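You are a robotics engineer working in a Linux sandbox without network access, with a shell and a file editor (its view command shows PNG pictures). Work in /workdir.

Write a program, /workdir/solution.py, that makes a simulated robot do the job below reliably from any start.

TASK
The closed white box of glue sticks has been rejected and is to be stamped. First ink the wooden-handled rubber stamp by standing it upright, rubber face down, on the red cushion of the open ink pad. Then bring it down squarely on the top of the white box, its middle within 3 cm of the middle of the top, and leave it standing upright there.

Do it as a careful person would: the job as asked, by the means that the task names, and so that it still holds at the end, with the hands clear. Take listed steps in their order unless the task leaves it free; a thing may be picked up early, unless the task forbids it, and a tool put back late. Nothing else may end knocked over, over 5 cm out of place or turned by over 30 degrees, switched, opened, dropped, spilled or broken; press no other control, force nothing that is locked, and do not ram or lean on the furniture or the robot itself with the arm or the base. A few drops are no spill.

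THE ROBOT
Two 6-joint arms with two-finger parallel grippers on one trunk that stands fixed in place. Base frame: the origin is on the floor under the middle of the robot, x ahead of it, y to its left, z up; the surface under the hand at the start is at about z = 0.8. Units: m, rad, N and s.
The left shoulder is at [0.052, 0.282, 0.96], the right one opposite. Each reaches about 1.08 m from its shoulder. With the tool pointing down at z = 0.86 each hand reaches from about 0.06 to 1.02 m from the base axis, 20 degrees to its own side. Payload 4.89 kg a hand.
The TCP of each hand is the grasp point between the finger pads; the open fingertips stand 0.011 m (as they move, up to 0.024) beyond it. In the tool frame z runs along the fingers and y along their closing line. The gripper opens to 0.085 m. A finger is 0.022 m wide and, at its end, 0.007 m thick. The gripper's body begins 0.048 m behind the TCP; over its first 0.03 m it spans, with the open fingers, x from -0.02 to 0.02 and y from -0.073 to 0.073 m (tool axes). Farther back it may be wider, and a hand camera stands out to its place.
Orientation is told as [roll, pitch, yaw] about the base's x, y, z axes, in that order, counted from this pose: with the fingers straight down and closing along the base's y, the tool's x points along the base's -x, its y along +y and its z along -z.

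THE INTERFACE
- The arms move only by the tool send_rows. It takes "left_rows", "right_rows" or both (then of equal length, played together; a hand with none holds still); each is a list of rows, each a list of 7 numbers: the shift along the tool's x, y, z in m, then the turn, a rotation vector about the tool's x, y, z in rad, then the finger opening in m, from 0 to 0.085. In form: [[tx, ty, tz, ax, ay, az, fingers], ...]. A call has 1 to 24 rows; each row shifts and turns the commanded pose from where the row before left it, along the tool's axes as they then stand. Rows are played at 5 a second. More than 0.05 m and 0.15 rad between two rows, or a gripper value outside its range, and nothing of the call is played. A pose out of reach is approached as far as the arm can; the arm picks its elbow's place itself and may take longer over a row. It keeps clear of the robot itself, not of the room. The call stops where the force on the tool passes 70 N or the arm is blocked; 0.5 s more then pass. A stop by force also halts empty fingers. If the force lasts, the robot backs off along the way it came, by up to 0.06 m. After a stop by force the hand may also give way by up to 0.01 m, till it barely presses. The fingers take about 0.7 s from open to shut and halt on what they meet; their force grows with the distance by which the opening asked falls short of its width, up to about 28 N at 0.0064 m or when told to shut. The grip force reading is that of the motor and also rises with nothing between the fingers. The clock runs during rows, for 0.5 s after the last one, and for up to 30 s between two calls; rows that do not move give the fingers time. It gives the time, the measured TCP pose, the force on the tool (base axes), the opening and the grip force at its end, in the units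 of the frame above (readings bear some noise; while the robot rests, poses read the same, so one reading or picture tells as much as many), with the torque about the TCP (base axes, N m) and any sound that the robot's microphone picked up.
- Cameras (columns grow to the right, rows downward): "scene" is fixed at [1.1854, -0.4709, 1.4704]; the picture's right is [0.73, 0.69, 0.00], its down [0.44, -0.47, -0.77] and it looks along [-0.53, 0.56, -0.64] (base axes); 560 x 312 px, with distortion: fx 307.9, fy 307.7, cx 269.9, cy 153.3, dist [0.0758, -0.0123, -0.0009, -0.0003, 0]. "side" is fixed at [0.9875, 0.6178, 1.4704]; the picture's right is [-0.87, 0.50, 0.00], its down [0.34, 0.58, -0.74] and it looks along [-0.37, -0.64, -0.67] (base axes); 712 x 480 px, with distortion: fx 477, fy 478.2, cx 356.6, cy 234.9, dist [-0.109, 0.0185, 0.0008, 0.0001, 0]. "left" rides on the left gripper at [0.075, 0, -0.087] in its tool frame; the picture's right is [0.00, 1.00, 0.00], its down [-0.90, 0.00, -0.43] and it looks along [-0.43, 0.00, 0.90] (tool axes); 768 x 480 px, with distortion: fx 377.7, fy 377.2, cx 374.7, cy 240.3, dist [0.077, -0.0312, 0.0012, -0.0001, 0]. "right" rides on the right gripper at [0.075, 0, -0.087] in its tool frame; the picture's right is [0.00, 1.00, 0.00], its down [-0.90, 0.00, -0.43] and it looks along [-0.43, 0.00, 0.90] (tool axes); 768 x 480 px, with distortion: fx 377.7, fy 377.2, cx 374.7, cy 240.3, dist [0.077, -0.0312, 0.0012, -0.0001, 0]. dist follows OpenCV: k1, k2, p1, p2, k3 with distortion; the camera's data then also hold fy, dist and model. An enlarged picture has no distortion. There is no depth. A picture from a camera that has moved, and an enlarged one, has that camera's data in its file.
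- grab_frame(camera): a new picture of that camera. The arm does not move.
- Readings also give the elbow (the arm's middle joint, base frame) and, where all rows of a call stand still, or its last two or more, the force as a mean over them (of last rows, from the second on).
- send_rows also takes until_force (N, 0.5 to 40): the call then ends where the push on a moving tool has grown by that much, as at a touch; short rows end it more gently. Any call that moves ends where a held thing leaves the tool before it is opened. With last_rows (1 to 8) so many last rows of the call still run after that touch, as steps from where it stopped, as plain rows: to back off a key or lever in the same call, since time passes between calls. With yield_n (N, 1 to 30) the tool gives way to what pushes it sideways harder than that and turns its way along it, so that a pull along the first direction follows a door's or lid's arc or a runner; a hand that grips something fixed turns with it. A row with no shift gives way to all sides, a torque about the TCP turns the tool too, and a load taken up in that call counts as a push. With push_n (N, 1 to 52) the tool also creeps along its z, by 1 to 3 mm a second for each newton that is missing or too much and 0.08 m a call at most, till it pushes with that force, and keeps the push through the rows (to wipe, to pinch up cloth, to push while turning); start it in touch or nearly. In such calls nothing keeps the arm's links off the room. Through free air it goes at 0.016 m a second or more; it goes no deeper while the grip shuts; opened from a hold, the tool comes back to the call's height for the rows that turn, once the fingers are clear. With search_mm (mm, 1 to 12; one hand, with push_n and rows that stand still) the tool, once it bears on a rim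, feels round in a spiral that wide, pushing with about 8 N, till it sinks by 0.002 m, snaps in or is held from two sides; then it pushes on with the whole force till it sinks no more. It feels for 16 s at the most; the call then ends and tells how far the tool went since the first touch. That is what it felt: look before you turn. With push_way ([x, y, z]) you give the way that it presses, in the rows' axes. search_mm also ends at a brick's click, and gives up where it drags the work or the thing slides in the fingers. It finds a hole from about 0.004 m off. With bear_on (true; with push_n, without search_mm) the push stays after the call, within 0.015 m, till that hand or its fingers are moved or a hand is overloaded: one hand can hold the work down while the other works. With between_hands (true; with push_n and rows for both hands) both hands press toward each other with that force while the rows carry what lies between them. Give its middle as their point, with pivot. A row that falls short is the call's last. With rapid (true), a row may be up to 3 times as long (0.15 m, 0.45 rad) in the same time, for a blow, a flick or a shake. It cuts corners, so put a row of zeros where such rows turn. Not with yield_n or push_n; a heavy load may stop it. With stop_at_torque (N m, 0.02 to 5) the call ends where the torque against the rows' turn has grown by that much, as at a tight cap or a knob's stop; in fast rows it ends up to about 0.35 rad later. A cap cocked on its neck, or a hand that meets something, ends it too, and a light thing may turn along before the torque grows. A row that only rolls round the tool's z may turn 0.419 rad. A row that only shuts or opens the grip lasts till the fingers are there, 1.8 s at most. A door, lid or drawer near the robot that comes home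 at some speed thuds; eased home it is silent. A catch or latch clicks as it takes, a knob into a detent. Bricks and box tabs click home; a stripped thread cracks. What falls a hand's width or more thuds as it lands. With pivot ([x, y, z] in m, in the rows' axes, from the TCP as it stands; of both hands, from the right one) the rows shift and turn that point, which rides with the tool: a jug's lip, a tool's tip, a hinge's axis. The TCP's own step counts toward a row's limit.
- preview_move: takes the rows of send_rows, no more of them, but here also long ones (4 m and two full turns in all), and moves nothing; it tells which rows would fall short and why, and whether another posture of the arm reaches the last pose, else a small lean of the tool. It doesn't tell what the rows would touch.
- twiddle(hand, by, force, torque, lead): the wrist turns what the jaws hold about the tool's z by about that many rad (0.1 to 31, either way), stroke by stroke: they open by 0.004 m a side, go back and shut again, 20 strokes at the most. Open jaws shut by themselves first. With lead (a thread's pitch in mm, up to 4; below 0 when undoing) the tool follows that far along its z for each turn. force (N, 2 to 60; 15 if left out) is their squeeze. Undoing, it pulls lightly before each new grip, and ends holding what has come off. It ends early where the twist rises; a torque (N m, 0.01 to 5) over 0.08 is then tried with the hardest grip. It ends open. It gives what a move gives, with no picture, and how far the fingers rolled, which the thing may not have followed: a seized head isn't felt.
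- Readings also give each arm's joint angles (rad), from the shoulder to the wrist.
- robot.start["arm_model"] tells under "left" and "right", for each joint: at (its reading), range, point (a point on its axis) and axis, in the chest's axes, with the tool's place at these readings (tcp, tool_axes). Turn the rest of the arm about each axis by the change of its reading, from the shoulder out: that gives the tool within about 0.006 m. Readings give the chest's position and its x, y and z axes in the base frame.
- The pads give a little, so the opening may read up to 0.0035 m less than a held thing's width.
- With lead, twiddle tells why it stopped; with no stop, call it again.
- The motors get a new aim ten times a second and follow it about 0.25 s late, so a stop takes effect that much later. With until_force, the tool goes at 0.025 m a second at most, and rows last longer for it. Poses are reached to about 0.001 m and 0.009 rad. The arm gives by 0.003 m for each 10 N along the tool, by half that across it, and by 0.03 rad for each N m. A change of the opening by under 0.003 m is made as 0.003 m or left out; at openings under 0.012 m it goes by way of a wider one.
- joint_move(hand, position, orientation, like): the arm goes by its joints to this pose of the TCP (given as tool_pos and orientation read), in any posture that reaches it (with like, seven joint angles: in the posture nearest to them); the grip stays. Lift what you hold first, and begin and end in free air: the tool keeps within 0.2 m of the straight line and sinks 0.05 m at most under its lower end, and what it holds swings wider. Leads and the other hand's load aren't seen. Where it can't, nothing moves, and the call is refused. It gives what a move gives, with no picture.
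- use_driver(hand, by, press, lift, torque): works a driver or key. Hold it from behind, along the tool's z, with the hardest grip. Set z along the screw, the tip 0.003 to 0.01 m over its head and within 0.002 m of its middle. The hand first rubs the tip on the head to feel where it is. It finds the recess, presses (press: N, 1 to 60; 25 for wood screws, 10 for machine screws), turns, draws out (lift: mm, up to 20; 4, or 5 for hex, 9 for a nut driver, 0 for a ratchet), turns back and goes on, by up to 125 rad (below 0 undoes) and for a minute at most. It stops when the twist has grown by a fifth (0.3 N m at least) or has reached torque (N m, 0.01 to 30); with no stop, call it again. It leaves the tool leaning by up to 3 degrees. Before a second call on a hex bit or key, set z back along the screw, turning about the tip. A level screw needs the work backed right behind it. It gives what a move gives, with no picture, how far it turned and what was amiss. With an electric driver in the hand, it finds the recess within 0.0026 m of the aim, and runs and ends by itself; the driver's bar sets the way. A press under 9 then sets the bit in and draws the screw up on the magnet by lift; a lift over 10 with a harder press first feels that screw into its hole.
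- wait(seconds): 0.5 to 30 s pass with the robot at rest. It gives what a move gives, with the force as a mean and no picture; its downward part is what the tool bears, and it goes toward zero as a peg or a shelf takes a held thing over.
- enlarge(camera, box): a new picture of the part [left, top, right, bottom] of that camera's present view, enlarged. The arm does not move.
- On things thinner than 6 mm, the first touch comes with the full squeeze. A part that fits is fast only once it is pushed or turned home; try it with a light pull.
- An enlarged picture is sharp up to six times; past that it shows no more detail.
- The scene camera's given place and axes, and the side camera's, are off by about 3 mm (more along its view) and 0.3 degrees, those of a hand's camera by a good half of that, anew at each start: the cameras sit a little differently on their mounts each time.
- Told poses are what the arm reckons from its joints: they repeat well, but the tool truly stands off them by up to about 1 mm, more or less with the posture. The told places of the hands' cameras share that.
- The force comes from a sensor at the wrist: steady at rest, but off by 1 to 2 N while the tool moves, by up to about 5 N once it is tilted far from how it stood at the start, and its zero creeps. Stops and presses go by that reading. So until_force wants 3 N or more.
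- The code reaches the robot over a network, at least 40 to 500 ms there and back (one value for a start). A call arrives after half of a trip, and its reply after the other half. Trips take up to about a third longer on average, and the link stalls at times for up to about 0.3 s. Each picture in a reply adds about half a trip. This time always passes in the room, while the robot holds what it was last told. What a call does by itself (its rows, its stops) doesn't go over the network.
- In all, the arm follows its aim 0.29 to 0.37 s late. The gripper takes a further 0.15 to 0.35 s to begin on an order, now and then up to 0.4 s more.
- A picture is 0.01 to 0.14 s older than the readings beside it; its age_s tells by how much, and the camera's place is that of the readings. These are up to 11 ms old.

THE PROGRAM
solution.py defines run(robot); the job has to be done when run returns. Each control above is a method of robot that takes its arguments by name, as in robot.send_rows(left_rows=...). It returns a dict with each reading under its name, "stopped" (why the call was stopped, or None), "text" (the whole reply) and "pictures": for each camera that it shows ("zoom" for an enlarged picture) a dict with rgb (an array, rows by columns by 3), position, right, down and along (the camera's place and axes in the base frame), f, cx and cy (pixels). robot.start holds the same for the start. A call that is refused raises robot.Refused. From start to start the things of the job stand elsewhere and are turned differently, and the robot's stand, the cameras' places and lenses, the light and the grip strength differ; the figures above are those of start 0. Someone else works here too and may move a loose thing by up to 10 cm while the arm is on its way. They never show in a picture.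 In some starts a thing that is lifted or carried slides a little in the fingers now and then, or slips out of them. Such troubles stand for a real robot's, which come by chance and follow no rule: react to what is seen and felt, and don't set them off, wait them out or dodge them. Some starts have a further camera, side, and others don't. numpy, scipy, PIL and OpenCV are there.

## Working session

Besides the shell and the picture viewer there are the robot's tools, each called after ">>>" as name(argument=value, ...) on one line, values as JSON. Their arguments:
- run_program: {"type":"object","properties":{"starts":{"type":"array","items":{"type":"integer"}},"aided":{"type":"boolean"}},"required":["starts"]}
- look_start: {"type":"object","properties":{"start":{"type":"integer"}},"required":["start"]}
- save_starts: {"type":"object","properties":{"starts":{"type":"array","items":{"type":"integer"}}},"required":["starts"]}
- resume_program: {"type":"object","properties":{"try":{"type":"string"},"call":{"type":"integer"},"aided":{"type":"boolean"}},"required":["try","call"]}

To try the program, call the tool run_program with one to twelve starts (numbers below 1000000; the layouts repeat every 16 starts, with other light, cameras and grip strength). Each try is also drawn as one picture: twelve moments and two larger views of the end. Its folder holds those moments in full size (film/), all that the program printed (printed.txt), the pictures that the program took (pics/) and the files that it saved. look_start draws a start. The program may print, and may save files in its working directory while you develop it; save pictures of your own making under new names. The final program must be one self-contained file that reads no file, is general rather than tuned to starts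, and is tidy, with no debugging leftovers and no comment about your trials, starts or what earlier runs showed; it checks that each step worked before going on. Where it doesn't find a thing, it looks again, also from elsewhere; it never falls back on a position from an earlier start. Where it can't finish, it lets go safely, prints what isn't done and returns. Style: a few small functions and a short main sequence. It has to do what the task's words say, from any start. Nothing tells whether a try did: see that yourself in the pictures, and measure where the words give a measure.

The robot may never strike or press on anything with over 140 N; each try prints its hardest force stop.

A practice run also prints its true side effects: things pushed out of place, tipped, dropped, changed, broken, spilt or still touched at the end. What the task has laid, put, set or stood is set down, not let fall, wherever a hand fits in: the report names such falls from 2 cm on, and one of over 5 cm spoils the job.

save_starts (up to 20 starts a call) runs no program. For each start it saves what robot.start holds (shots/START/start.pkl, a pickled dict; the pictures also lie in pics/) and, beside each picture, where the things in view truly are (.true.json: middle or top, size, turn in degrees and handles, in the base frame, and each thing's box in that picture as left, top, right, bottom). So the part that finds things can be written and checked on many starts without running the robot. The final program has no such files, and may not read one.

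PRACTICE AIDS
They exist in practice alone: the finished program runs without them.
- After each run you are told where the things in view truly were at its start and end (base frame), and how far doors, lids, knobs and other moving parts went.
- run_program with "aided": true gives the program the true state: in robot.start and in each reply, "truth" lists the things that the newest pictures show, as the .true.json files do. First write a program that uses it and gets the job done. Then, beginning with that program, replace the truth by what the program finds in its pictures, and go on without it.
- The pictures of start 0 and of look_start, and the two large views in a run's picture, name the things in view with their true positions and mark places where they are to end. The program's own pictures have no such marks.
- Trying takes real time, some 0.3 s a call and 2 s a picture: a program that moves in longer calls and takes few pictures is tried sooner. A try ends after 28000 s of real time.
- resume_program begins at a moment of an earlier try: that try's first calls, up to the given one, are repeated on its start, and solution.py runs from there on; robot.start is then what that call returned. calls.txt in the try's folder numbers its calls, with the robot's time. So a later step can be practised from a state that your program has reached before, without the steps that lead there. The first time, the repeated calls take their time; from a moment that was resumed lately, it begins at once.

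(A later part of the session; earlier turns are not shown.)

```bash
cd /workdir && wc -l core.py hooks.py && cat core.py
```

```text
  647 core.py
   68 hooks.py
  715 total
"""Ink the rubber stamp on the red cushion, then stamp the white box and leave the stamp on it.

Poses are 4 x 4 matrices in the base frame. The stamp's origin is the middle of its rubber face,
the pad's and the box's the middle of their tops. A hand's pose is the identity when its fingers
point straight down and close along y. A grasp is the hand's pose in the stamp's frame.
"""
from collections import namedtuple

import cv2
import numpy as np
from numpy.linalg import inv, norm
from scipy import ndimage
from scipy.optimize import minimize
from scipy.spatial.transform import Rotation

BENCH = 0.80                    # height of the work surface
WORK_AREA = np.array([[0.55, -0.60], [1.35, 0.70]])
CUSHION = (0.096, 0.058, 0.014)  # length, width, height of the top above the bench
CARTON = (0.140, 0.115, 0.060)
FACE = (0.057, 0.027)           # the stamp's rubber face
KNOB = 0.061                    # height of the knob's widest part above the face
OPEN, SHUT = 0.085, 0.0
STAND_OFF, HOVER = 0.08, 0.03   # distances kept before taking the stamp and before pressing it
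PRESS = 8.0                     # N
LOOKOUTS = ((0.66, 0.38, 1.22, -0.52, -0.75),   # x, y, z, pitch, yaw of the left hand;
            (0.72, 0.20, 1.20, -0.30, -0.30),   # the right hand mirrors it
            (0.70, 0.42, 1.16, -0.30, 0.00))


class Stuck(Exception):
    """The job cannot go on."""


# ---------------------------------------------------------------- geometry

def frame(x=0.0, y=0.0, z=0.0, roll=0.0, pitch=0.0, yaw=0.0):
    """A pose, or an array of poses where the arguments are arrays."""
    values = np.stack(np.broadcast_arrays(x, y, z, roll, pitch, yaw), -1)
    flat = values.reshape(-1, 6)
    poses = np.tile(np.eye(4), (len(flat), 1, 1))
    poses[:, :3, 3] = flat[:, :3]
    poses[:, :3, :3] = Rotation.from_euler("xyz", flat[:, 3:]).as_matrix()
    return poses.reshape(values.shape[:-1] + (4, 4))


def frames(**ranges):
    """The poses for all combinations of the given values."""
    grids = np.meshgrid(*ranges.values(), indexing="ij")
    return frame(**{name: grid.ravel() for name, grid in zip(ranges, grids)})


def carried(pose, points):
    return points @ np.swapaxes(pose[..., :3, :3], -1, -2) + pose[..., None, :3, 3]


def tilt(pose):
    return np.arccos(np.clip(pose[..., 2, 2], -1, 1))


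def apart(a, b):
    return norm(a[..., :3, 3] - b[..., :3, 3], axis=-1)


def turns(count):
    return np.arange(count) * 2 * np.pi / count


def block(length, width, low, high):
    return np.array([(x * length, y * width, z)
                     for x in (-0.5, 0.5) for y in (-0.5, 0.5) for z in (low, high)])


def lathe(*rings):
    return np.array([(r * np.cos(a), r * np.sin(a), z) for z, r in rings for a in turns(12)])


def gap(pose, length, width, points):
    """How far points lie beside the rectangle at this pose (0 over it)."""
    local = (points - pose[:3, 3]) @ pose[:3, :2]
    return norm(np.maximum(np.abs(local) - (length / 2, width / 2), 0), axis=-1)


# ---------------------------------------------------------------- seeing

OTHER, GREEN, YELLOW, WOOD, RED, WHITE, HIDDEN = range(7)

# parts: convex point sets. votes: what a pixel of each colour within the outline counts for.
# rests: the poses in which the thing can lie still, but for x, y and yaw.
Thing = namedtuple("Thing", "parts colour votes rests roams")
STAMP_PARTS = [np.vstack([block(0.057, 0.024, 0.002, 0.0175), block(0.060, 0.027, 0.005, 0.015)]),
               lathe((0.017, 0.009), (0.033, 0.0075)),
               lathe((0.033, 0.0075), (0.053, 0.0145), (KNOB, 0.016), (0.069, 0.014), (0.078, 0))]
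STAMP_BALLS = np.array([(-0.02, 0, 0.016), (0, 0, 0.016), (0.02, 0, 0.016), (0, 0, KNOB)])
STAMP_RESTS = [frame(z=BENCH + level) @ attitude for level in (0, CUSHION[2], CARTON[2])
               for attitude in (frame(), frame(y=0.035, z=0.016, roll=np.pi / 2),
                                frame(x=-0.033, z=0.035, pitch=1.88))]
THINGS = {
    "pad": Thing([block(*CUSHION[:2], 0, 0)], RED, (-1, -1, -1, 0, 1, -0.5, 0),
                 [frame(z=BENCH + CUSHION[2])], 0.2),
    "box": Thing([block(*CARTON[:2], -CARTON[2], 0)], WHITE, (-0.3, -1, -1, 0, -1, 1, 0),
                 [frame(z=BENCH + CARTON[2])], 0.2),
    "stamp": Thing(STAMP_PARTS, WOOD, (-0.1, -1, -1, 1, -0.6, -0.1, 0), STAMP_RESTS, np.inf),
}
BALL = lathe(*[(np.sin(a), np.cos(a)) for a in np.linspace(-1.4, 1.4, 6)])


def classify(rgb):
    """The colour class of each pixel, from ratios that change little with the light."""
    smooth = cv2.GaussianBlur(rgb.astype(np.float32), (0, 0), 0.8) + 4
    red, green, blue = np.log(smooth).transpose(2, 0, 1)
    tint, warmth, level = red + blue - 2 * green, red - blue, smooth.max(axis=2)
    classes = ((OTHER, (level < 35) | (warmth < -0.4)),
               (RED, (tint > 0.2) & (warmth > 0.18) & (tint > 0.5 * warmth)),
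               (GREEN, (tint < -0.26) & (warmth < 0.35)),
               (YELLOW, tint < -0.32),
               (WOOD, warmth > 0.38),
               (WHITE, (level > 90) & (tint < 0.2)))
    return np.select([test for _, test in classes], [name for name, _ in classes]).astype(np.uint8)


class View:
    """A picture as undistorted colour classes, with the robot's own parts marked as hidden."""

    def __init__(self, picture, trust, spheres):
        lens = np.array([[picture["f"], 0, picture["cx"]],
                         [0, picture.get("fy", picture["f"]), picture["cy"]], [0, 0, 1]])
        self.size = picture["rgb"].shape[1::-1]
        self.eye, self.focal, self.trust = np.array(picture["position"]), picture["f"], trust
        self.matrix = lens @ [picture["right"], picture["down"], picture["along"]]
        maps = cv2.initUndistortRectifyMap(lens, np.array(picture.get("dist", np.zeros(5))), None,
                                           lens, self.size, cv2.CV_32FC1)
        self.colours = cv2.remap(classify(picture["rgb"]), *maps, cv2.INTER_NEAREST,
                                 borderValue=HIDDEN)
        for centre, radius in spheres:
            mask, colours = self.outline([centre + (radius + 0.005) * BALL])
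            colours[(mask > 0) & np.isin(colours, (OTHER, WHITE))] = HIDDEN

    def project(self, points):
        """Pixels and depths."""
        seen = (points - self.eye) @ self.matrix.T
        return seen[..., :2] / np.maximum(seen[..., 2:], 0.01), seen[..., 2]

    def outline(self, parts, margin=0):
        """The mask of convex parts within a window of the picture, and that window's colours."""
        pixels, depths = self.project(np.vstack(parts))
        low = np.clip(pixels.min(axis=0) - margin, 0, self.size).astype(int)
        high = np.clip(pixels.max(axis=0) + margin + 2, 0, self.size).astype(int)
        colours = self.colours[low[1]:high[1], low[0]:high[0]]
        mask = np.zeros(colours.shape, np.uint8)
        if mask.size and depths.min() > 0.01:
            for part in np.split(pixels - low, np.cumsum([len(part) for part in parts[:-1]])):
                cv2.fillConvexPoly(mask, cv2.convexHull(np.int32(16 * part)), 1, shift=4)
        return mask, colours

    def count(self, parts):
        """The number of pixels of each colour within the outline."""
        mask, colours = self.outline(parts)
        return np.bincount(colours[mask > 0], minlength=HIDDEN + 1)

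    def weight(self, pose):
        """What one pixel on a thing at this pose counts for: more, by area, in a near view."""
        return self.trust * norm(pose[:3, 3] - self.eye) / self.focal ** 2

    def rays(self, colour):
        """The directions to the largest patches of a colour that lie over the work area."""
        _, _, stats, middles = cv2.connectedComponentsWithStats(np.uint8(self.colours == colour))
        order = [n for n in np.argsort(-stats[:, 4]) if n and stats[n, 4] > 25]
        rays = np.c_[middles[order], np.ones(len(order))] @ inv(self.matrix).T
        return [ray for ray in rays if ray[2] < 0 and over_bench(self.meet(ray, BENCH + 0.03))][:4]

    def meet(self, ray, height):
        return self.eye + ray * (height - self.eye[2]) / ray[2]


def over_bench(point):
    return np.all((WORK_AREA[0] < point[:2]) & (point[:2] < WORK_AREA[1]))


def score(thing, views, pose, near):
    """How well the thing's outline at this pose, close to the pose `near`, covers its colour."""
    parts = [carried(pose, part) for part in thing.parts]
    return sum(view.weight(near) * (view.count(parts) @ thing.votes) for view in views)


def match(thing, views, pose):
    """The overlap, 0 to 1, of the outline and the colour patch; 0 if too little of it shows."""
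    parts = [carried(pose, part) for part in thing.parts]
    against = np.maximum(-np.array(thing.votes), 0)
    hit = miss = shown = 0.0
    for view in views:
        counts, weight = view.count(parts), view.weight(pose)
        reach = 0.012 * view.focal / norm(pose[:3, 3] - view.eye)
        around = np.sum(view.outline(parts, reach)[1] == thing.colour)
        hit += weight * counts[thing.colour]
        miss += weight * (counts @ against + around - counts[thing.colour])
        shown = max(shown, counts[thing.colour] * (0.012 / reach) ** 2)
    return hit / (hit + miss) if shown > 0.1 * np.ptp(np.vstack(thing.parts)[:, 0]) ** 2 else 0.0


def refine(thing, views, pose, free=False):
    """The best pose near this one: slid and turned on its support, or free in all six ways."""
    middle = frame(*carried(pose, np.vstack(thing.parts)).mean(axis=0))
    local = inv(middle) @ pose

    def moved(step):
        x, y, yaw, z, roll, pitch = np.r_[step, 0, 0, 0][:6] * (1, 1, 25, 1, 25, 25)
        return middle @ frame(x, y, z, roll, pitch, yaw) @ local

    step = np.zeros(6 if free else 3)
    for size in (0.008, -0.003):
        simplex = step + size * np.vstack([0 * step, np.eye(len(step))])
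        step = minimize(lambda s: -score(thing, views, moved(s), pose), step, method="Nelder-Mead",
                        options={"initial_simplex": simplex, "xatol": 2e-4, "fatol": np.inf}).x
    return moved(step)


def guesses(thing, views):
    """Resting poses of the thing on each patch of its colour."""
    for view in views:
        for ray in view.rays(thing.colour):
            for rest in thing.rests:
                height = carried(rest, np.vstack([p.mean(axis=0) for p in thing.parts]))[:, 2].mean()
                x, y, _ = view.meet(ray, height)
                yield from frame(x, y, yaw=turns(12)) @ rest


def locate(thing, views, before=None):
    """The thing's pose, or None if the views don't show it. It is sought first where it was."""
    def merit(pose):
        return score(thing, views, pose, pose)

    poses = [] if before is None else [refine(thing, views, before)]
    if poses and match(thing, views, poses[0]) > 0.8:
        return poses[0]
    starts = sorted(guesses(thing, views), key=merit, reverse=True)[:10]
    poses += [refine(thing, views, pose) for pose in starts]
    poses = [pose for pose in poses if match(thing, views, pose) > 0.5
             and (before is None or apart(pose, before) < thing.roams)]
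    return max(poses, key=merit, default=None)


# ---------------------------------------------------------------- the arms

def hand_spheres(opening):
    """Fingers, body, camera and wrist as x, y, z, radius in the hand's frame."""
    finger = ((opening / 2 + 0.004, -0.002, 0.013), (opening / 2 + 0.010, 0.022, 0.016),
              (0.035 + opening / 4, 0.055, 0.022))
    return np.array([(0, side * y, z, r) for y, z, r in finger for side in (-1, 1)]
                    + [(0, 0, 0.06, 0.025), (-0.075, 0, 0.1, 0.025), (0.05, 0, 0.09, 0.028)]
                    + [(0, 0, z, 0.043) for z in (0.1, 0.14, 0.18, 0.22, 0.26)])


class Arm:
    """One arm: its kinematics with the elbow up, and its moves."""

    def __init__(self, robot, name):
        self.robot, self.name, self.reading, self.opening = robot, name, robot.start, OPEN
        self.side, self.grasp = 1 if name == "left" else -1, None
        self.base = np.add(robot.start["chest position"], robot.start["arm_model"][name]["point"][0])

    @property
    def pose(self):
        return frame(*self.reading[self.name + "_tool_pos"], *self.reading[self.name + "_orientation"])

    @property
    def width(self):
        return self.reading[self.name + "_width"]

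    @property
    def holding(self):
        return self.opening == SHUT and 0.012 < self.width < 0.04

    def posture(self, hands):
        """For hand poses: spare reach, wrist roll, heading of the arm, and points along it."""
        wrist = hands[..., :3, 3] + 0.2425 * hands[..., :3, 2]
        x, y, _ = np.moveaxis(wrist - self.base, -1, 0)
        heading = np.arctan2(y, x) + self.side * np.arcsin(0.134 / np.hypot(x, y))
        across = np.stack([-np.sin(heading), np.cos(heading), 0 * heading], -1)
        link = np.cross(across, hands[..., :3, 2])
        link /= norm(link, axis=-1, keepdims=True) + 1e-9
        roll = np.arctan2(np.sum(hands[..., :3, 1] * link, -1), np.sum(hands[..., :3, 0] * link, -1))
        corner = wrist - 0.1 * link
        end = corner + self.side * 0.134 * across
        span = norm(end - self.base, axis=-1, keepdims=True)
        along = (end - self.base) / span
        foot = (0.425 ** 2 - 0.392 ** 2 + span ** 2) / (2 * span)
        elbow = self.base + foot * along + np.sqrt(np.maximum(0.425 ** 2 - foot ** 2, 0)) * np.cross(along, across)
        points = [(wrist + corner) / 2, corner, (corner + end) / 2]
        points += [end + share * (elbow - end) for share in np.linspace(0, 1, 8)]
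        return 0.817 - span[..., 0], roll, heading, np.stack(points, -2)

    def spheres(self, hands, opening=OPEN):
        """Centres and radii of spheres that cover hand and forearm at these hand poses."""
        own, links = hand_spheres(opening), self.posture(hands)[3]
        return (np.concatenate([carried(hands, own[:, :3]), links], -2),
                np.r_[own[:, 3], np.full(links.shape[-2], 0.046)])

    def coordinates(self, hand):
        """x, y, z, roll, pitch, yaw, with the yaw on the side that the wrist can turn to."""
        roll, pitch, yaw = Rotation.from_matrix(hand[:3, :3]).as_euler("xyz")
        heading = self.posture(hand)[2]
        return np.r_[hand[:3, 3], roll, pitch, heading + (yaw - heading + np.pi) % (2 * np.pi) - np.pi]

    def way(self, goal, rise=0.0, drop=0.0):
        """Coordinates that go up, across and down to the goal, drawn in where out of reach."""
        start, end, up = self.coordinates(self.pose), self.coordinates(goal), np.eye(6)[2]
        corners = (start, start + rise * up, end + drop * up, end)
        way = np.vstack([np.linspace(a, b, n) for a, b, n in zip(corners, corners[1:], (4, 32, 4))])
        spare = min(0.02, *self.posture(np.array([self.pose, goal]))[0])
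        for _ in range(3):
            reach, _, heading, _ = self.posture(frame(*way.T))
            way[:, :2] -= (np.maximum(spare - reach, 0) * [np.cos(heading), np.sin(heading)]).T
< truncated lines 317-328 >
...(steps[:, 3:]).sum(axis=1) / 3.2)
        marks = np.r_[0, np.cumsum(effort / pace + 1e-9)]
        calls = int(marks[-1] // 21) + 1
        ease = (1 - np.cos(np.linspace(0, np.pi, int(marks[-1] / calls) + 3))) / 2
        for call in range(calls):
            at = (call + np.r_[ease, 1]) * marks[-1] / calls
            poses = frame(*[np.interp(at, marks, column) for column in way.T])
            moves = inv(poses[:-1]) @ poses[1:]
            rows = np.c_[moves[:, :3, 3], Rotation.from_matrix(moves[:, :3, :3]).as_rotvec()]
            if not self.send(rows * (-1, 1, -1, -1, 1, -1), **options) or apart(self.pose, poses[-1]) > 0.015:
                return False
        return True

    def move(self, goal, pace=0.01, **options):
        return self.follow(self.way(goal), pace, **options)

    def grip(self, opening):
        self.opening = opening
        self.send(np.zeros((2, 6)))


# ---------------------------------------------------------------- the bench

class Bench:
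    """The two arms and what the cameras last showed of the things and the clutter about them."""

    CELL = 0.01

    def __init__(self, robot):
        self.robot = robot
        self.arms = [Arm(robot, "left"), Arm(robot, "right")]
        self.fixed = [name for name in robot.start["pictures"] if name not in ("left", "right")]
        self.poses, self.distances = {}, None

    def views(self, cameras):
        spheres = [s for arm in self.arms for s in zip(*arm.spheres(arm.pose, arm.width))]
        return [View(self.robot.grab_frame(camera=name)["pictures"][name],
                     0.4 if name in self.fixed else 1.0, spheres) for name in cameras]

    def update(self, views, names):
        """Find the named things anew; returns the names of those that were found."""
        found = {name: locate(THINGS[name], views, self.poses.get(name)) for name in names}
        found = {name: pose for name, pose in found.items() if pose is not None}
        self.poses.update(found)
        return set(found)

    def park(self, lookout=LOOKOUTS[0]):
        x, y, z, pitch, yaw = lookout
        for arm in sorted(self.arms, key=lambda arm: arm.pose[2, 3]):
            goal = frame(x, arm.side * y, z, 0, pitch, arm.side * yaw)
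            if apart(arm.pose, goal) > 0.01:
                self.travel(arm, goal)

    def survey(self, *needed):
        """With both hands out of the way, find the things; try further lookouts for those needed."""
        views, found = [], set()
        for lookout in LOOKOUTS:
            self.park(lookout)
            views += self.views(["left", "right"] + self.fixed)
            found |= self.update(views, [name for name in THINGS if name not in found])
            if found >= set(needed):
                self.map_clutter(views)
                return self.park()
        raise Stuck("cannot see the " + " or the ".join(sorted(set(needed) - found)))

    def map_clutter(self, views):
        """Count as clutter what stands on the bench where no view shows green through it."""
        low, high = np.r_[WORK_AREA[0], BENCH], np.r_[WORK_AREA[1], BENCH + 0.2]
        cells = np.stack(np.meshgrid(*[np.arange(a, b, self.CELL) for a, b in zip(low, high)],
                                     indexing="ij"), -1)
        solid = cells[..., 2] < BENCH + 0.105
        for view in views:
            clear = cv2.erode(np.uint8(np.isin(view.colours, (GREEN, RED, WOOD))), np.ones((5, 5)))
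            pixels, _ = view.project(cells)
            solid &= ndimage.map_coordinates(clear, [pixels[..., 1], pixels[..., 0]], order=0) == 0
        solid[..., :2] = solid[..., 2:3]
        solid = np.logical_and.accumulate(solid, axis=2)
        tins = [gap(self.poses["pad"] @ frame(y=side * 0.036), 0.11, 0.144, cells) for side in (-1, 1)]
        solid &= max(tins, key=lambda tin: solid[tin == 0].sum()) > 0.015
        solid &= gap(self.poses["box"], *CARTON[:2], cells) > 0.025
        solid &= gap(frame(*self.poses["stamp"][:2, :] @ (0, 0, 0.035, 1)), 0, 0, cells) > 0.05
        self.distances = (ndimage.distance_transform_edt(~solid) - 0.5) * self.CELL

    def room(self, centres, radii):
        """The least distance from these spheres to the bench, the clutter, the pad and the box."""
        room = centres[..., 2] - BENCH
        if self.distances is not None:
            index = np.moveaxis(centres - np.r_[WORK_AREA[0], BENCH], -1, 0) / self.CELL
            room = np.minimum(room, ndimage.map_coordinates(self.distances, index, order=1, cval=1))
            for name, length, width in (("box", *CARTON[:2]), ("pad", 0.11, 0.215)):
                above = np.maximum(centres[..., 2] - self.poses[name][2, 3], 0)
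                room = np.minimum(room, np.hypot(gap(self.poses[name], length, width, centres), above))
        return (room - radii).min(axis=-1)

    def travel(self, arm, goal):
        """Take the hand to the goal by the lowest way that leaves room for it and what it holds."""
        def cost(lifts):
            hands = frame(*arm.way(goal, *lifts)[4:-4].T)
            centres, radii = arm.spheres(hands)
            room = self.room(centres, radii).min()
            if arm.holding:
                room = min(room, self.room(carried(hands @ inv(arm.grasp), STAMP_BALLS), 0.016).min())
            elif "stamp" in self.poses:
                balls = carried(self.poses["stamp"], STAMP_BALLS)[:, None, None]
                room = min(room, (norm(centres - balls, axis=-1) - radii - 0.016).min())
            return sum(lifts) + 20 * max(0.025 - room, 0)

        heights = np.arange(0, 0.16, 0.015)
        lifts = min(((rise, drop) for rise in heights for drop in heights), key=cost)
        return arm.follow(arm.way(goal, *lifts), 0.018 if arm.holding else 0.028)


# ---------------------------------------------------------------- planning

def strain(bench, arm, hands):
    """How awkward hand poses are: tilted, stretched or cramped. Infinite where impossible."""
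    reach, roll, _, _ = arm.posture(hands)
    possible = (reach > 0.003) & (np.abs(roll) < 2.85) & (tilt(hands) < 1.05)
    room = np.full(reach.shape, -1.0)
    room[possible] = bench.room(*arm.spheres(hands[possible]))
    cost = (tilt(hands) ** 2 + 0.05 * np.abs(roll) + 2 * np.maximum(1 - reach / 0.04, 0) ** 2
            + 4 * np.maximum(1 - room / 0.025, 0) ** 2)
    return np.where(possible & (room > -0.005), cost, np.inf)


def grasps(stamp):
    """Grasps on the knob with a level closing line; on a lying stamp, square to its axis."""
    x, y, z = carried(stamp, np.array([0, 0, KNOB]))[0]
    pitches = np.radians(np.arange(-55, 56, 5))
    if tilt(stamp) < 0.8:
        hands = frames(x=x, y=y, z=z - 0.003, pitch=pitches, yaw=turns(24))
    else:
        yaws = np.arctan2(stamp[1, 2], stamp[0, 2]) + turns(2)
        hands = frames(x=x, y=y, z=z + 0.006, pitch=pitches, yaw=yaws) @ frame(z=0.008)
    return inv(stamp) @ hands


def spots(bench, goal):
    """Poses for the stamp on the pad or the box, and how far each falls short of the ideal."""
    if goal == "pad":
        shifts, yaws = (-0.006, 0, 0.006), np.add.outer(turns(2), (-0.2, -0.1, 0, 0.1, 0.2)).ravel()
    else:
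        shifts, yaws = (-0.01, 0, 0.01), turns(24)
    local = frames(x=shifts, y=shifts, yaw=yaws)
    askew = np.abs(local[:, 0, 0] * local[:, 1, 0])
    return bench.poses[goal] @ local, 60 * norm(local[:, :2, 3], axis=1) + (3 if goal == "pad" else 0.6) * askew


def free_spots(bench, attitude=frame(), count=8):
    """Poses for the stamp on free parts of the bench that both hands reach, and their costs."""
    places = frames(x=np.arange(0.76, 0.95, 0.03), y=np.arange(-0.3, 0.31, 0.04), z=BENCH)
    room = bench.room(places[:, None, :3, 3] + (0, 0, 0.09), 0)
    places = places[(room > 0.088) & (gap(bench.poses["pad"], 0.11, 0.215, places[:, :3, 3]) > 0.05)]
    cost = 5 * apart(places, frame(0.76, 0, BENCH))
    best = np.argsort(cost)[:count]
    return (places[best, None] @ frame(yaw=turns(12)) @ attitude).reshape(-1, 4, 4), np.repeat(cost[best], 12)


def put_strain(bench, arm, hands):
    return strain(bench, arm, hands) + strain(bench, arm, frame(z=HOVER) @ hands)


Leg = namedtuple("Leg", "cost arm grasp spot")


def legs(bench, stamp, targets, penalties):
    """For each target that can be reached, the easiest way there in one grasp; the best first."""
    found = []
    for arm in bench.arms:
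        hands = stamp @ grasps(stamp)
        taking = strain(bench, arm, hands) + strain(bench, arm, hands @ frame(z=STAND_OFF))
        options, taking = inv(stamp) @ hands[taking < np.inf], taking[taking < np.inf]
        if len(options):
            costs = taking + put_strain(bench, arm, targets[:, None] @ options) + penalties[:, None]
            found += [Leg(row.min(), arm, options[row.argmin()], target)
                      for row, target in zip(costs, targets) if row.min() < np.inf]
    return sorted(found, key=lambda leg: leg.cost)


def attitude(stamp):
    """The stamp's pose moved to the origin, its middle over it and its lowest point level with it."""
    points = carried(stamp, np.vstack(STAMP_PARTS))
    return frame(*-(stamp @ (0, 0, 0.035, 1))[:2], -points[:, 2].min()) @ stamp


def plan(bench, goal):
    """The next leg, and whether it ends on the goal.

    Where no single grasp will do, the stamp is first stood on the bench, and a lying stamp
    that cannot be raised as it lies is first laid the other way round.
    """
    stamp = bench.poses["stamp"]
    stages = [spots(bench, goal), free_spots(bench), free_spots(bench, attitude(stamp))]
    for n, stage in enumerate(stages):
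        for leg in legs(bench, stamp, *stage)[:60]:
            if n == 0 or legs(bench, leg.spot, *stages[n - 1]):
                return leg, n == 0
    raise Stuck("no hand can bring the stamp to the " + goal)


# ---------------------------------------------------------------- handling

def take(bench, arm, grasp):
    """Close in on the stamp, looking at each step, and grip its knob; True if it is held."""
    planned = dict(bench.poses)
    hand, aim = planned["stamp"] @ grasp, planned["stamp"] @ frame(z=KNOB)
    if not bench.travel(arm, hand @ frame(z=STAND_OFF)):
        return False
    for distance in (0.03, 0.0, 0.0):
        found = bench.update(bench.views(["left", "right"]), THINGS)
        knob = bench.poses["stamp"] @ frame(z=KNOB)
        if "stamp" not in found or apart(knob, aim) > 0.015:
            return False
        if any(apart(bench.poses[name], planned[name]) > 0.03 for name in ("pad", "box")):
            return False
        goal = frame(*(knob - aim)[:3, 3]) @ hand @ frame(z=distance)
        if apart(goal, arm.pose) > 0.002 and not arm.move(goal, until_force=10):
            return False
    arm.grip(SHUT)
    arm.grasp = inv(bench.poses["stamp"]) @ arm.pose
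    return arm.holding


def check_grasp(arm, view):
    """Correct the grasp if the hand's camera shows that the stamp has moved in the fingers."""
    stamp, expected = THINGS["stamp"], arm.pose @ inv(arm.grasp)
    seen = refine(stamp, [view], expected, free=True)
    if match(stamp, [view], seen) > max(0.5, match(stamp, [view], expected) + 0.05):
        arm.grasp = inv(seen) @ arm.pose


def unlike(a, b):
    """How much two poses differ but for their height; 0.05 rad counts as 0.005 m."""
    step = inv(a) @ b
    turn = np.arccos(np.clip((np.trace(step[..., :3, :3], axis1=-2, axis2=-1) - 1) / 2, -1, 1))
    return norm((a - b)[..., :2, 3], axis=-1) + 0.1 * turn


def touch(arm, depth):
    """Lower the held stamp by at most this depth; True if it came to rest on something."""
    stopped = not arm.move(frame(z=-depth) @ arm.pose, pace=0.0012, until_force=4)
    return stopped and arm.holding and arm.reading["stopped"] is not None


def put(bench, arm, choices, spot):
    """Bring the held stamp down on the best of choices(), looking before each step.

    True once it rests there, still in the hand.
    """
    for _ in range(8):
        targets, penalties = choices()
        costs = put_strain(bench, arm, targets @ arm.grasp) + penalties + 30 * unlike(targets, spot)
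        if not np.isfinite(costs).any():
            return False
        spot = targets[costs.argmin()]
        hand = spot @ arm.grasp
        off, height = unlike(arm.pose, hand), arm.pose[2, 3] - hand[2, 3]
        if off > 0.025 or height < 0:
            bench.travel(arm, frame(z=HOVER) @ hand)
        elif off > 0.008 or height > 0.02:
            arm.move(frame(z=0.012) @ hand)
        elif touch(arm, height + 0.009) and abs(arm.pose[2, 3] - hand[2, 3]) < 0.008:
            bench.poses["stamp"] = spot
            return True
        elif arm.holding:
            arm.move(frame(z=HOVER) @ arm.pose)
        if not arm.holding:
            return False
        views = bench.views(["left", "right"])
        check_grasp(arm, views[bench.arms.index(arm)])
        bench.update(views, ("pad", "box"))
    return False


def press(arm):
    """Press the resting stamp straight down; True if the hand felt the push."""
    before = arm.reading[arm.name + "_force"][2]
    arm.send(np.zeros((6, 6)), push_n=PRESS, push_way=(arm.pose[2, :3] * (1, -1, 1)).tolist())
    return arm.holding and arm.reading[arm.name + "_force"][2] - before > PRESS / 4


def let_go(bench, arm, resting):
    """Open the hand and draw it back; a stamp still in the air is first stood on the bench."""
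    if arm.holding and not resting:
        if not put(bench, arm, lambda: free_spots(bench, count=40), arm.pose @ inv(arm.grasp)):
            if arm.holding:
                touch(arm, arm.pose[2, 3] - BENCH)
    arm.grip(OPEN)
    arm.move(arm.pose @ frame(z=STAND_OFF), pace=0.015)


def stands_on(bench, goal):
    """Whether the stamp was last seen upright on the goal, and well placed there."""
    local = inv(bench.poses[goal]) @ bench.poses["stamp"]
    if tilt(local) > 0.1 or abs(local[2, 3]) > 0.006:
        return False
    if goal == "box":
        return norm(local[:2, 3]) < 0.022
    return gap(frame(), *CUSHION[:2], carried(local, block(*FACE, 0, 0))).max() < 0.002


def stamp_on(bench, goal):
    """Press the stamp on the goal and leave it standing there."""
    for _ in range(10):
        (_, arm, grasp, spot), direct = plan(bench, goal)
        choices = (lambda: spots(bench, goal)) if direct else (lambda: (spot[None], 0))
        resting = take(bench, arm, grasp) and put(bench, arm, choices, spot)
        pressed = resting and direct and press(arm)
        let_go(bench, arm, resting)
        bench.survey("stamp", goal)
        if pressed and stands_on(bench, goal):
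            return
    raise Stuck("the stamp would not stand on the " + goal)


def run(robot):
    bench = Bench(robot)
    try:
        bench.survey(*THINGS)
        stamp_on(bench, "pad")
        stamp_on(bench, "box")
        print("Done: the stamp is inked and stands on the white box.")
    except Stuck as why:
        print("Not done:", why)
```

```bash
cd /workdir && cat hooks.py off.py mont.py data.py; ls runs
```

```text
# ================= development hooks
import pickle as _pk, time as _tm
_LOG=[]; _R={}
def _truth(r):
    th=r.get('truth'); T={}
    for t in th or []:
        if t['name']=='rubber stamp': T['stamp']=t
        if t['name']=='despatch pad': T['pad']=t
        if t['name']=='inner box' and t['centre'][1]>-0.33: T['box']=t
    return T
def _fmt(p):
    if p is None: return 'None'
    return '(%.4f %.4f %.4f yaw %.1f tilt %.1f)'%(*p[:3,3],np.degrees(np.arctan2(p[1,0],p[0,0])),np.degrees(tilt(p)))
def _err(name,p):
    t=_R.get('T',{}).get(name)
    if t is None or p is None: return ''
    mid={'stamp':0.039,'pad':0,'box':-0.03}[name]
    e=(p@frame(z=mid))[:3,3]-(t.get('centre') or t['top'])
    dy=(np.degrees(np.arctan2(p[1,0],p[0,0]))-t['yaw']+90)%180-90
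    return 'ERR %s mm yaw %.1f truetilt %s'%(np.round(e*1000,1),dy,t.get('tilt'))
class _Rob:
    def __init__(s,r): s.r=r; s.start=r.start; s.Refused=r.Refused; s.n=0; _R['T']=_truth(r.start)
    def grab_frame(s,**k):
        r=s.r.grab_frame(**k); s.n+=1; _R['T'].update(_truth(r))
        b=_R['bench']
        _LOG.append(dict(call=s.n,cam=k['camera'],pic=r['pictures'][k['camera']],truth=dict(_R['T']),group=_R['g'],read={a.name:{q:v for q,v in a.reading.items() if q not in('pictures','text')} for a in b.arms},opening={a.name:a.opening for a in b.arms},poses=dict(b.poses)))
        return r
    def send_rows(s,**k):
        r=s.r.send_rows(**k); s.n+=1; _R['T'].update(_truth(r))
        h='left' if 'left_rows' in k else 'right'
        print('  #%d t=%.1f %s n=%d %s pos %s ori %s F %s w %.4f el %.2f j6 %.2f %s'%(s.n,r['t'],h[0],len(k[h+'_rows']),{a:b for a,b in k.items() if a in('until_force','push_n')} or '',r[h+'_tool_pos'],r[h+'_orientation'],r[h+'_force'],r[h+'_width'],r[h+'_joint angles'][3],r[h+'_joint angles'][6],(r['stopped'] or '')[:110]))
        extra=[l for l in r['text'].split('\n') if not l.startswith(('t:','left','right','chest','stopped'))]
        if extra: print('     TEXT',extra)
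        return r
    def __getattr__(s,n): return getattr(s.r,n)
def _wrap():
    g=globals()
    v0=Bench.views
    def views(self,c): _R['bench']=self; _R['g']=_R.get('g',0)+1; return v0(self,c)
    Bench.views=views
    l0=locate
    def loc(thing,views,*a,**k):
        t=_tm.process_time(); p=l0(thing,views,*a,**k); name=[n for n in THINGS if THINGS[n] is thing][0]
        print('   g%d %-5s %s m=%.2f %.1fs %s'%(_R['g'],name,_fmt(p),match(thing,views,p) if p is not None else 0,_tm.process_time()-t,_err(name,p))); return p
    g['locate']=loc
    h0=check_grasp
    def hg(arm,view):
        old=arm.grasp; _LOG[-1]['grasp']=old; _LOG[-1]['hand']=arm.name; h0(arm,view); q=arm.pose@inv(old); p=refine(THINGS['stamp'],[view],q,free=True)
        print('   g%d HELD%s %s m=%.2f (%.2f) %s'%(_R['g'],'*' if arm.grasp is not old else ' ',_fmt(p),match(THINGS['stamp'],[view],p),match(THINGS['stamp'],[view],q),_err('stamp',p)),'| prior',_err('stamp',q))
    g['check_grasp']=hg
    p0=plan
    def pl(bench,goal):
        t=_tm.process_time(); leg,end=p0(bench,goal); a=bench.poses['stamp']@leg.grasp; b=leg.spot@leg.grasp
        print('PLAN',goal,'->',end,leg.arm.name,'cost %.2f'%leg.cost,'pick',leg.arm.coordinates(a).round(3),'put',leg.arm.coordinates(b).round(3),'slack',leg.arm.posture(np.array([a,b]))[0].round(3),'room',bench.room(*leg.arm.spheres(np.array([a,b]))).round(3),'%.1fs'%(_tm.process_time()-t)); return leg,end
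    g['plan']=pl
    for n in ('take','put','touch','press','stands_on'):
        def mk(n,f):
            def w(*a,**k):
                r=f(*a,**k); print('STEP',n,r); return r
            return w
        g[n]=mk(n,g[n])
_wrap()
_run=run
def run(robot):
    try: _run(_Rob(robot))
    finally: _pk.dump(_LOG,open('log.pkl','wb'))
import pickle, importlib, sys, numpy as np, cv2, glob
import core as S
from mont import mont
PAL=np.array([(40,40,40),(60,140,60),(0,220,220),(40,110,220),(0,0,255),(255,255,255),(160,60,160)],np.uint8)
class R: pass
def groups(run):
    L=pickle.load(open(run+'/log.pkl','rb')); G={}
    for e in L: G.setdefault(e['group'],[]).append(e)
    return G
import data
_st=data.start(0)
def bench_for(es):
    r=R(); r.start=_st; b=S.Bench(r)
    for a in b.arms: a.reading=es[0]['read'][a.name]; a.opening=es[0]['opening'][a.name]
    pics={e['cam']:e['pic'] for e in es}
    r.grab_frame=lambda camera:{'pictures':pics}
    b.poses=dict(es[0]['poses'])
    return b,b.views([e['cam'] for e in es])
def und(pic):
    K=np.array([[pic['f'],0,pic['cx']],[0,pic.get('fy',pic['f']),pic['cy']],[0,0,1]])
    return cv2.undistort(np.ascontiguousarray(pic['rgb'][:,:,::-1]),K,np.array(pic.get('dist',np.zeros(5))))
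def draw(im,v,name,pose,col=(255,255,0)):
    if pose is None: return
    for p in S.THINGS[name].parts:
        px,d=v.project(S.carried(pose,p))
        if d.min()>0.01: cv2.polylines(im,[cv2.convexHull(np.int32(px*16))],True,col,1,cv2.LINE_AA,4)
def truepose(t,name):
    if name=='pad': return S.frame(*t['top'],yaw=np.radians(t['yaw']))
    if name=='box': return S.frame(*t['centre'][:2],t['foot_top_z'][1],yaw=np.radians(t['yaw']))
    return S.frame(*t['centre'],yaw=np.radians(t['yaw']))@S.frame(z=-0.039)
def hmap(b):
    solid=b.distances<0
    h=(solid*np.arange(solid.shape[2])).max(2)
    im=cv2.applyColorMap(np.uint8(h*24),cv2.COLORMAP_JET); im[h==0]=0
    im=cv2.resize(im,None,fx=5,fy=5,interpolation=cv2.INTER_NEAREST)
    for n,p in b.poses.items():
        for part in S.THINGS[n].parts:
            q=(S.carried(p,part)[:,:2]-S.WORK_AREA[0])/0.01*5+2
            cv2.polylines(im,[cv2.convexHull(np.int32(q[:,::-1]))],True,(255,255,255),1)
    return im
import cv2,numpy as np,sys
def mont(ims,cols,w):
    out=[]
    h=max(int(i.shape[0]*w/i.shape[1]) for i in ims)
    for i in ims:
        r=cv2.resize(i,(w,int(i.shape[0]*w/i.shape[1])),interpolation=cv2.INTER_AREA if w<i.shape[1] else cv2.INTER_CUBIC)
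        c=np.zeros((h,w,3),np.uint8); c[:r.shape[0]]=r; out.append(c)
    while len(out)%cols: out.append(np.zeros((h,w,3),np.uint8))
    return np.vstack([np.hstack(out[i:i+cols]) for i in range(0,len(out),cols)])
import pickle,json,glob,os,numpy as np
def starts(): return sorted(int(os.path.basename(d)) for d in glob.glob('shots/*'))
def start(s): return pickle.load(open(f'shots/{s}/start.pkl','rb'))
def truth(s):
    T={}
    for f in glob.glob(f'shots/{s}/pics/*.true.json'):
        for t in json.load(open(f))['things']:
            if t['name']=='rubber stamp': T['stamp']=(np.array(t['centre'][:2]+[t['foot_top_z'][0]]),np.radians(t['yaw']))
            if t['name']=='despatch pad': T['pad']=(np.array(t['top']),np.radians(t['yaw']))
            if t['name']=='inner box' and t['centre'][1]>-0.35: T['box']=(np.array(t['centre'][:2]+[t['foot_top_z'][1]]),np.radians(t['yaw']))
    return T
002_start0
005_start0
005_start12
006_start0
006_start10
006_start12
006_start8
```

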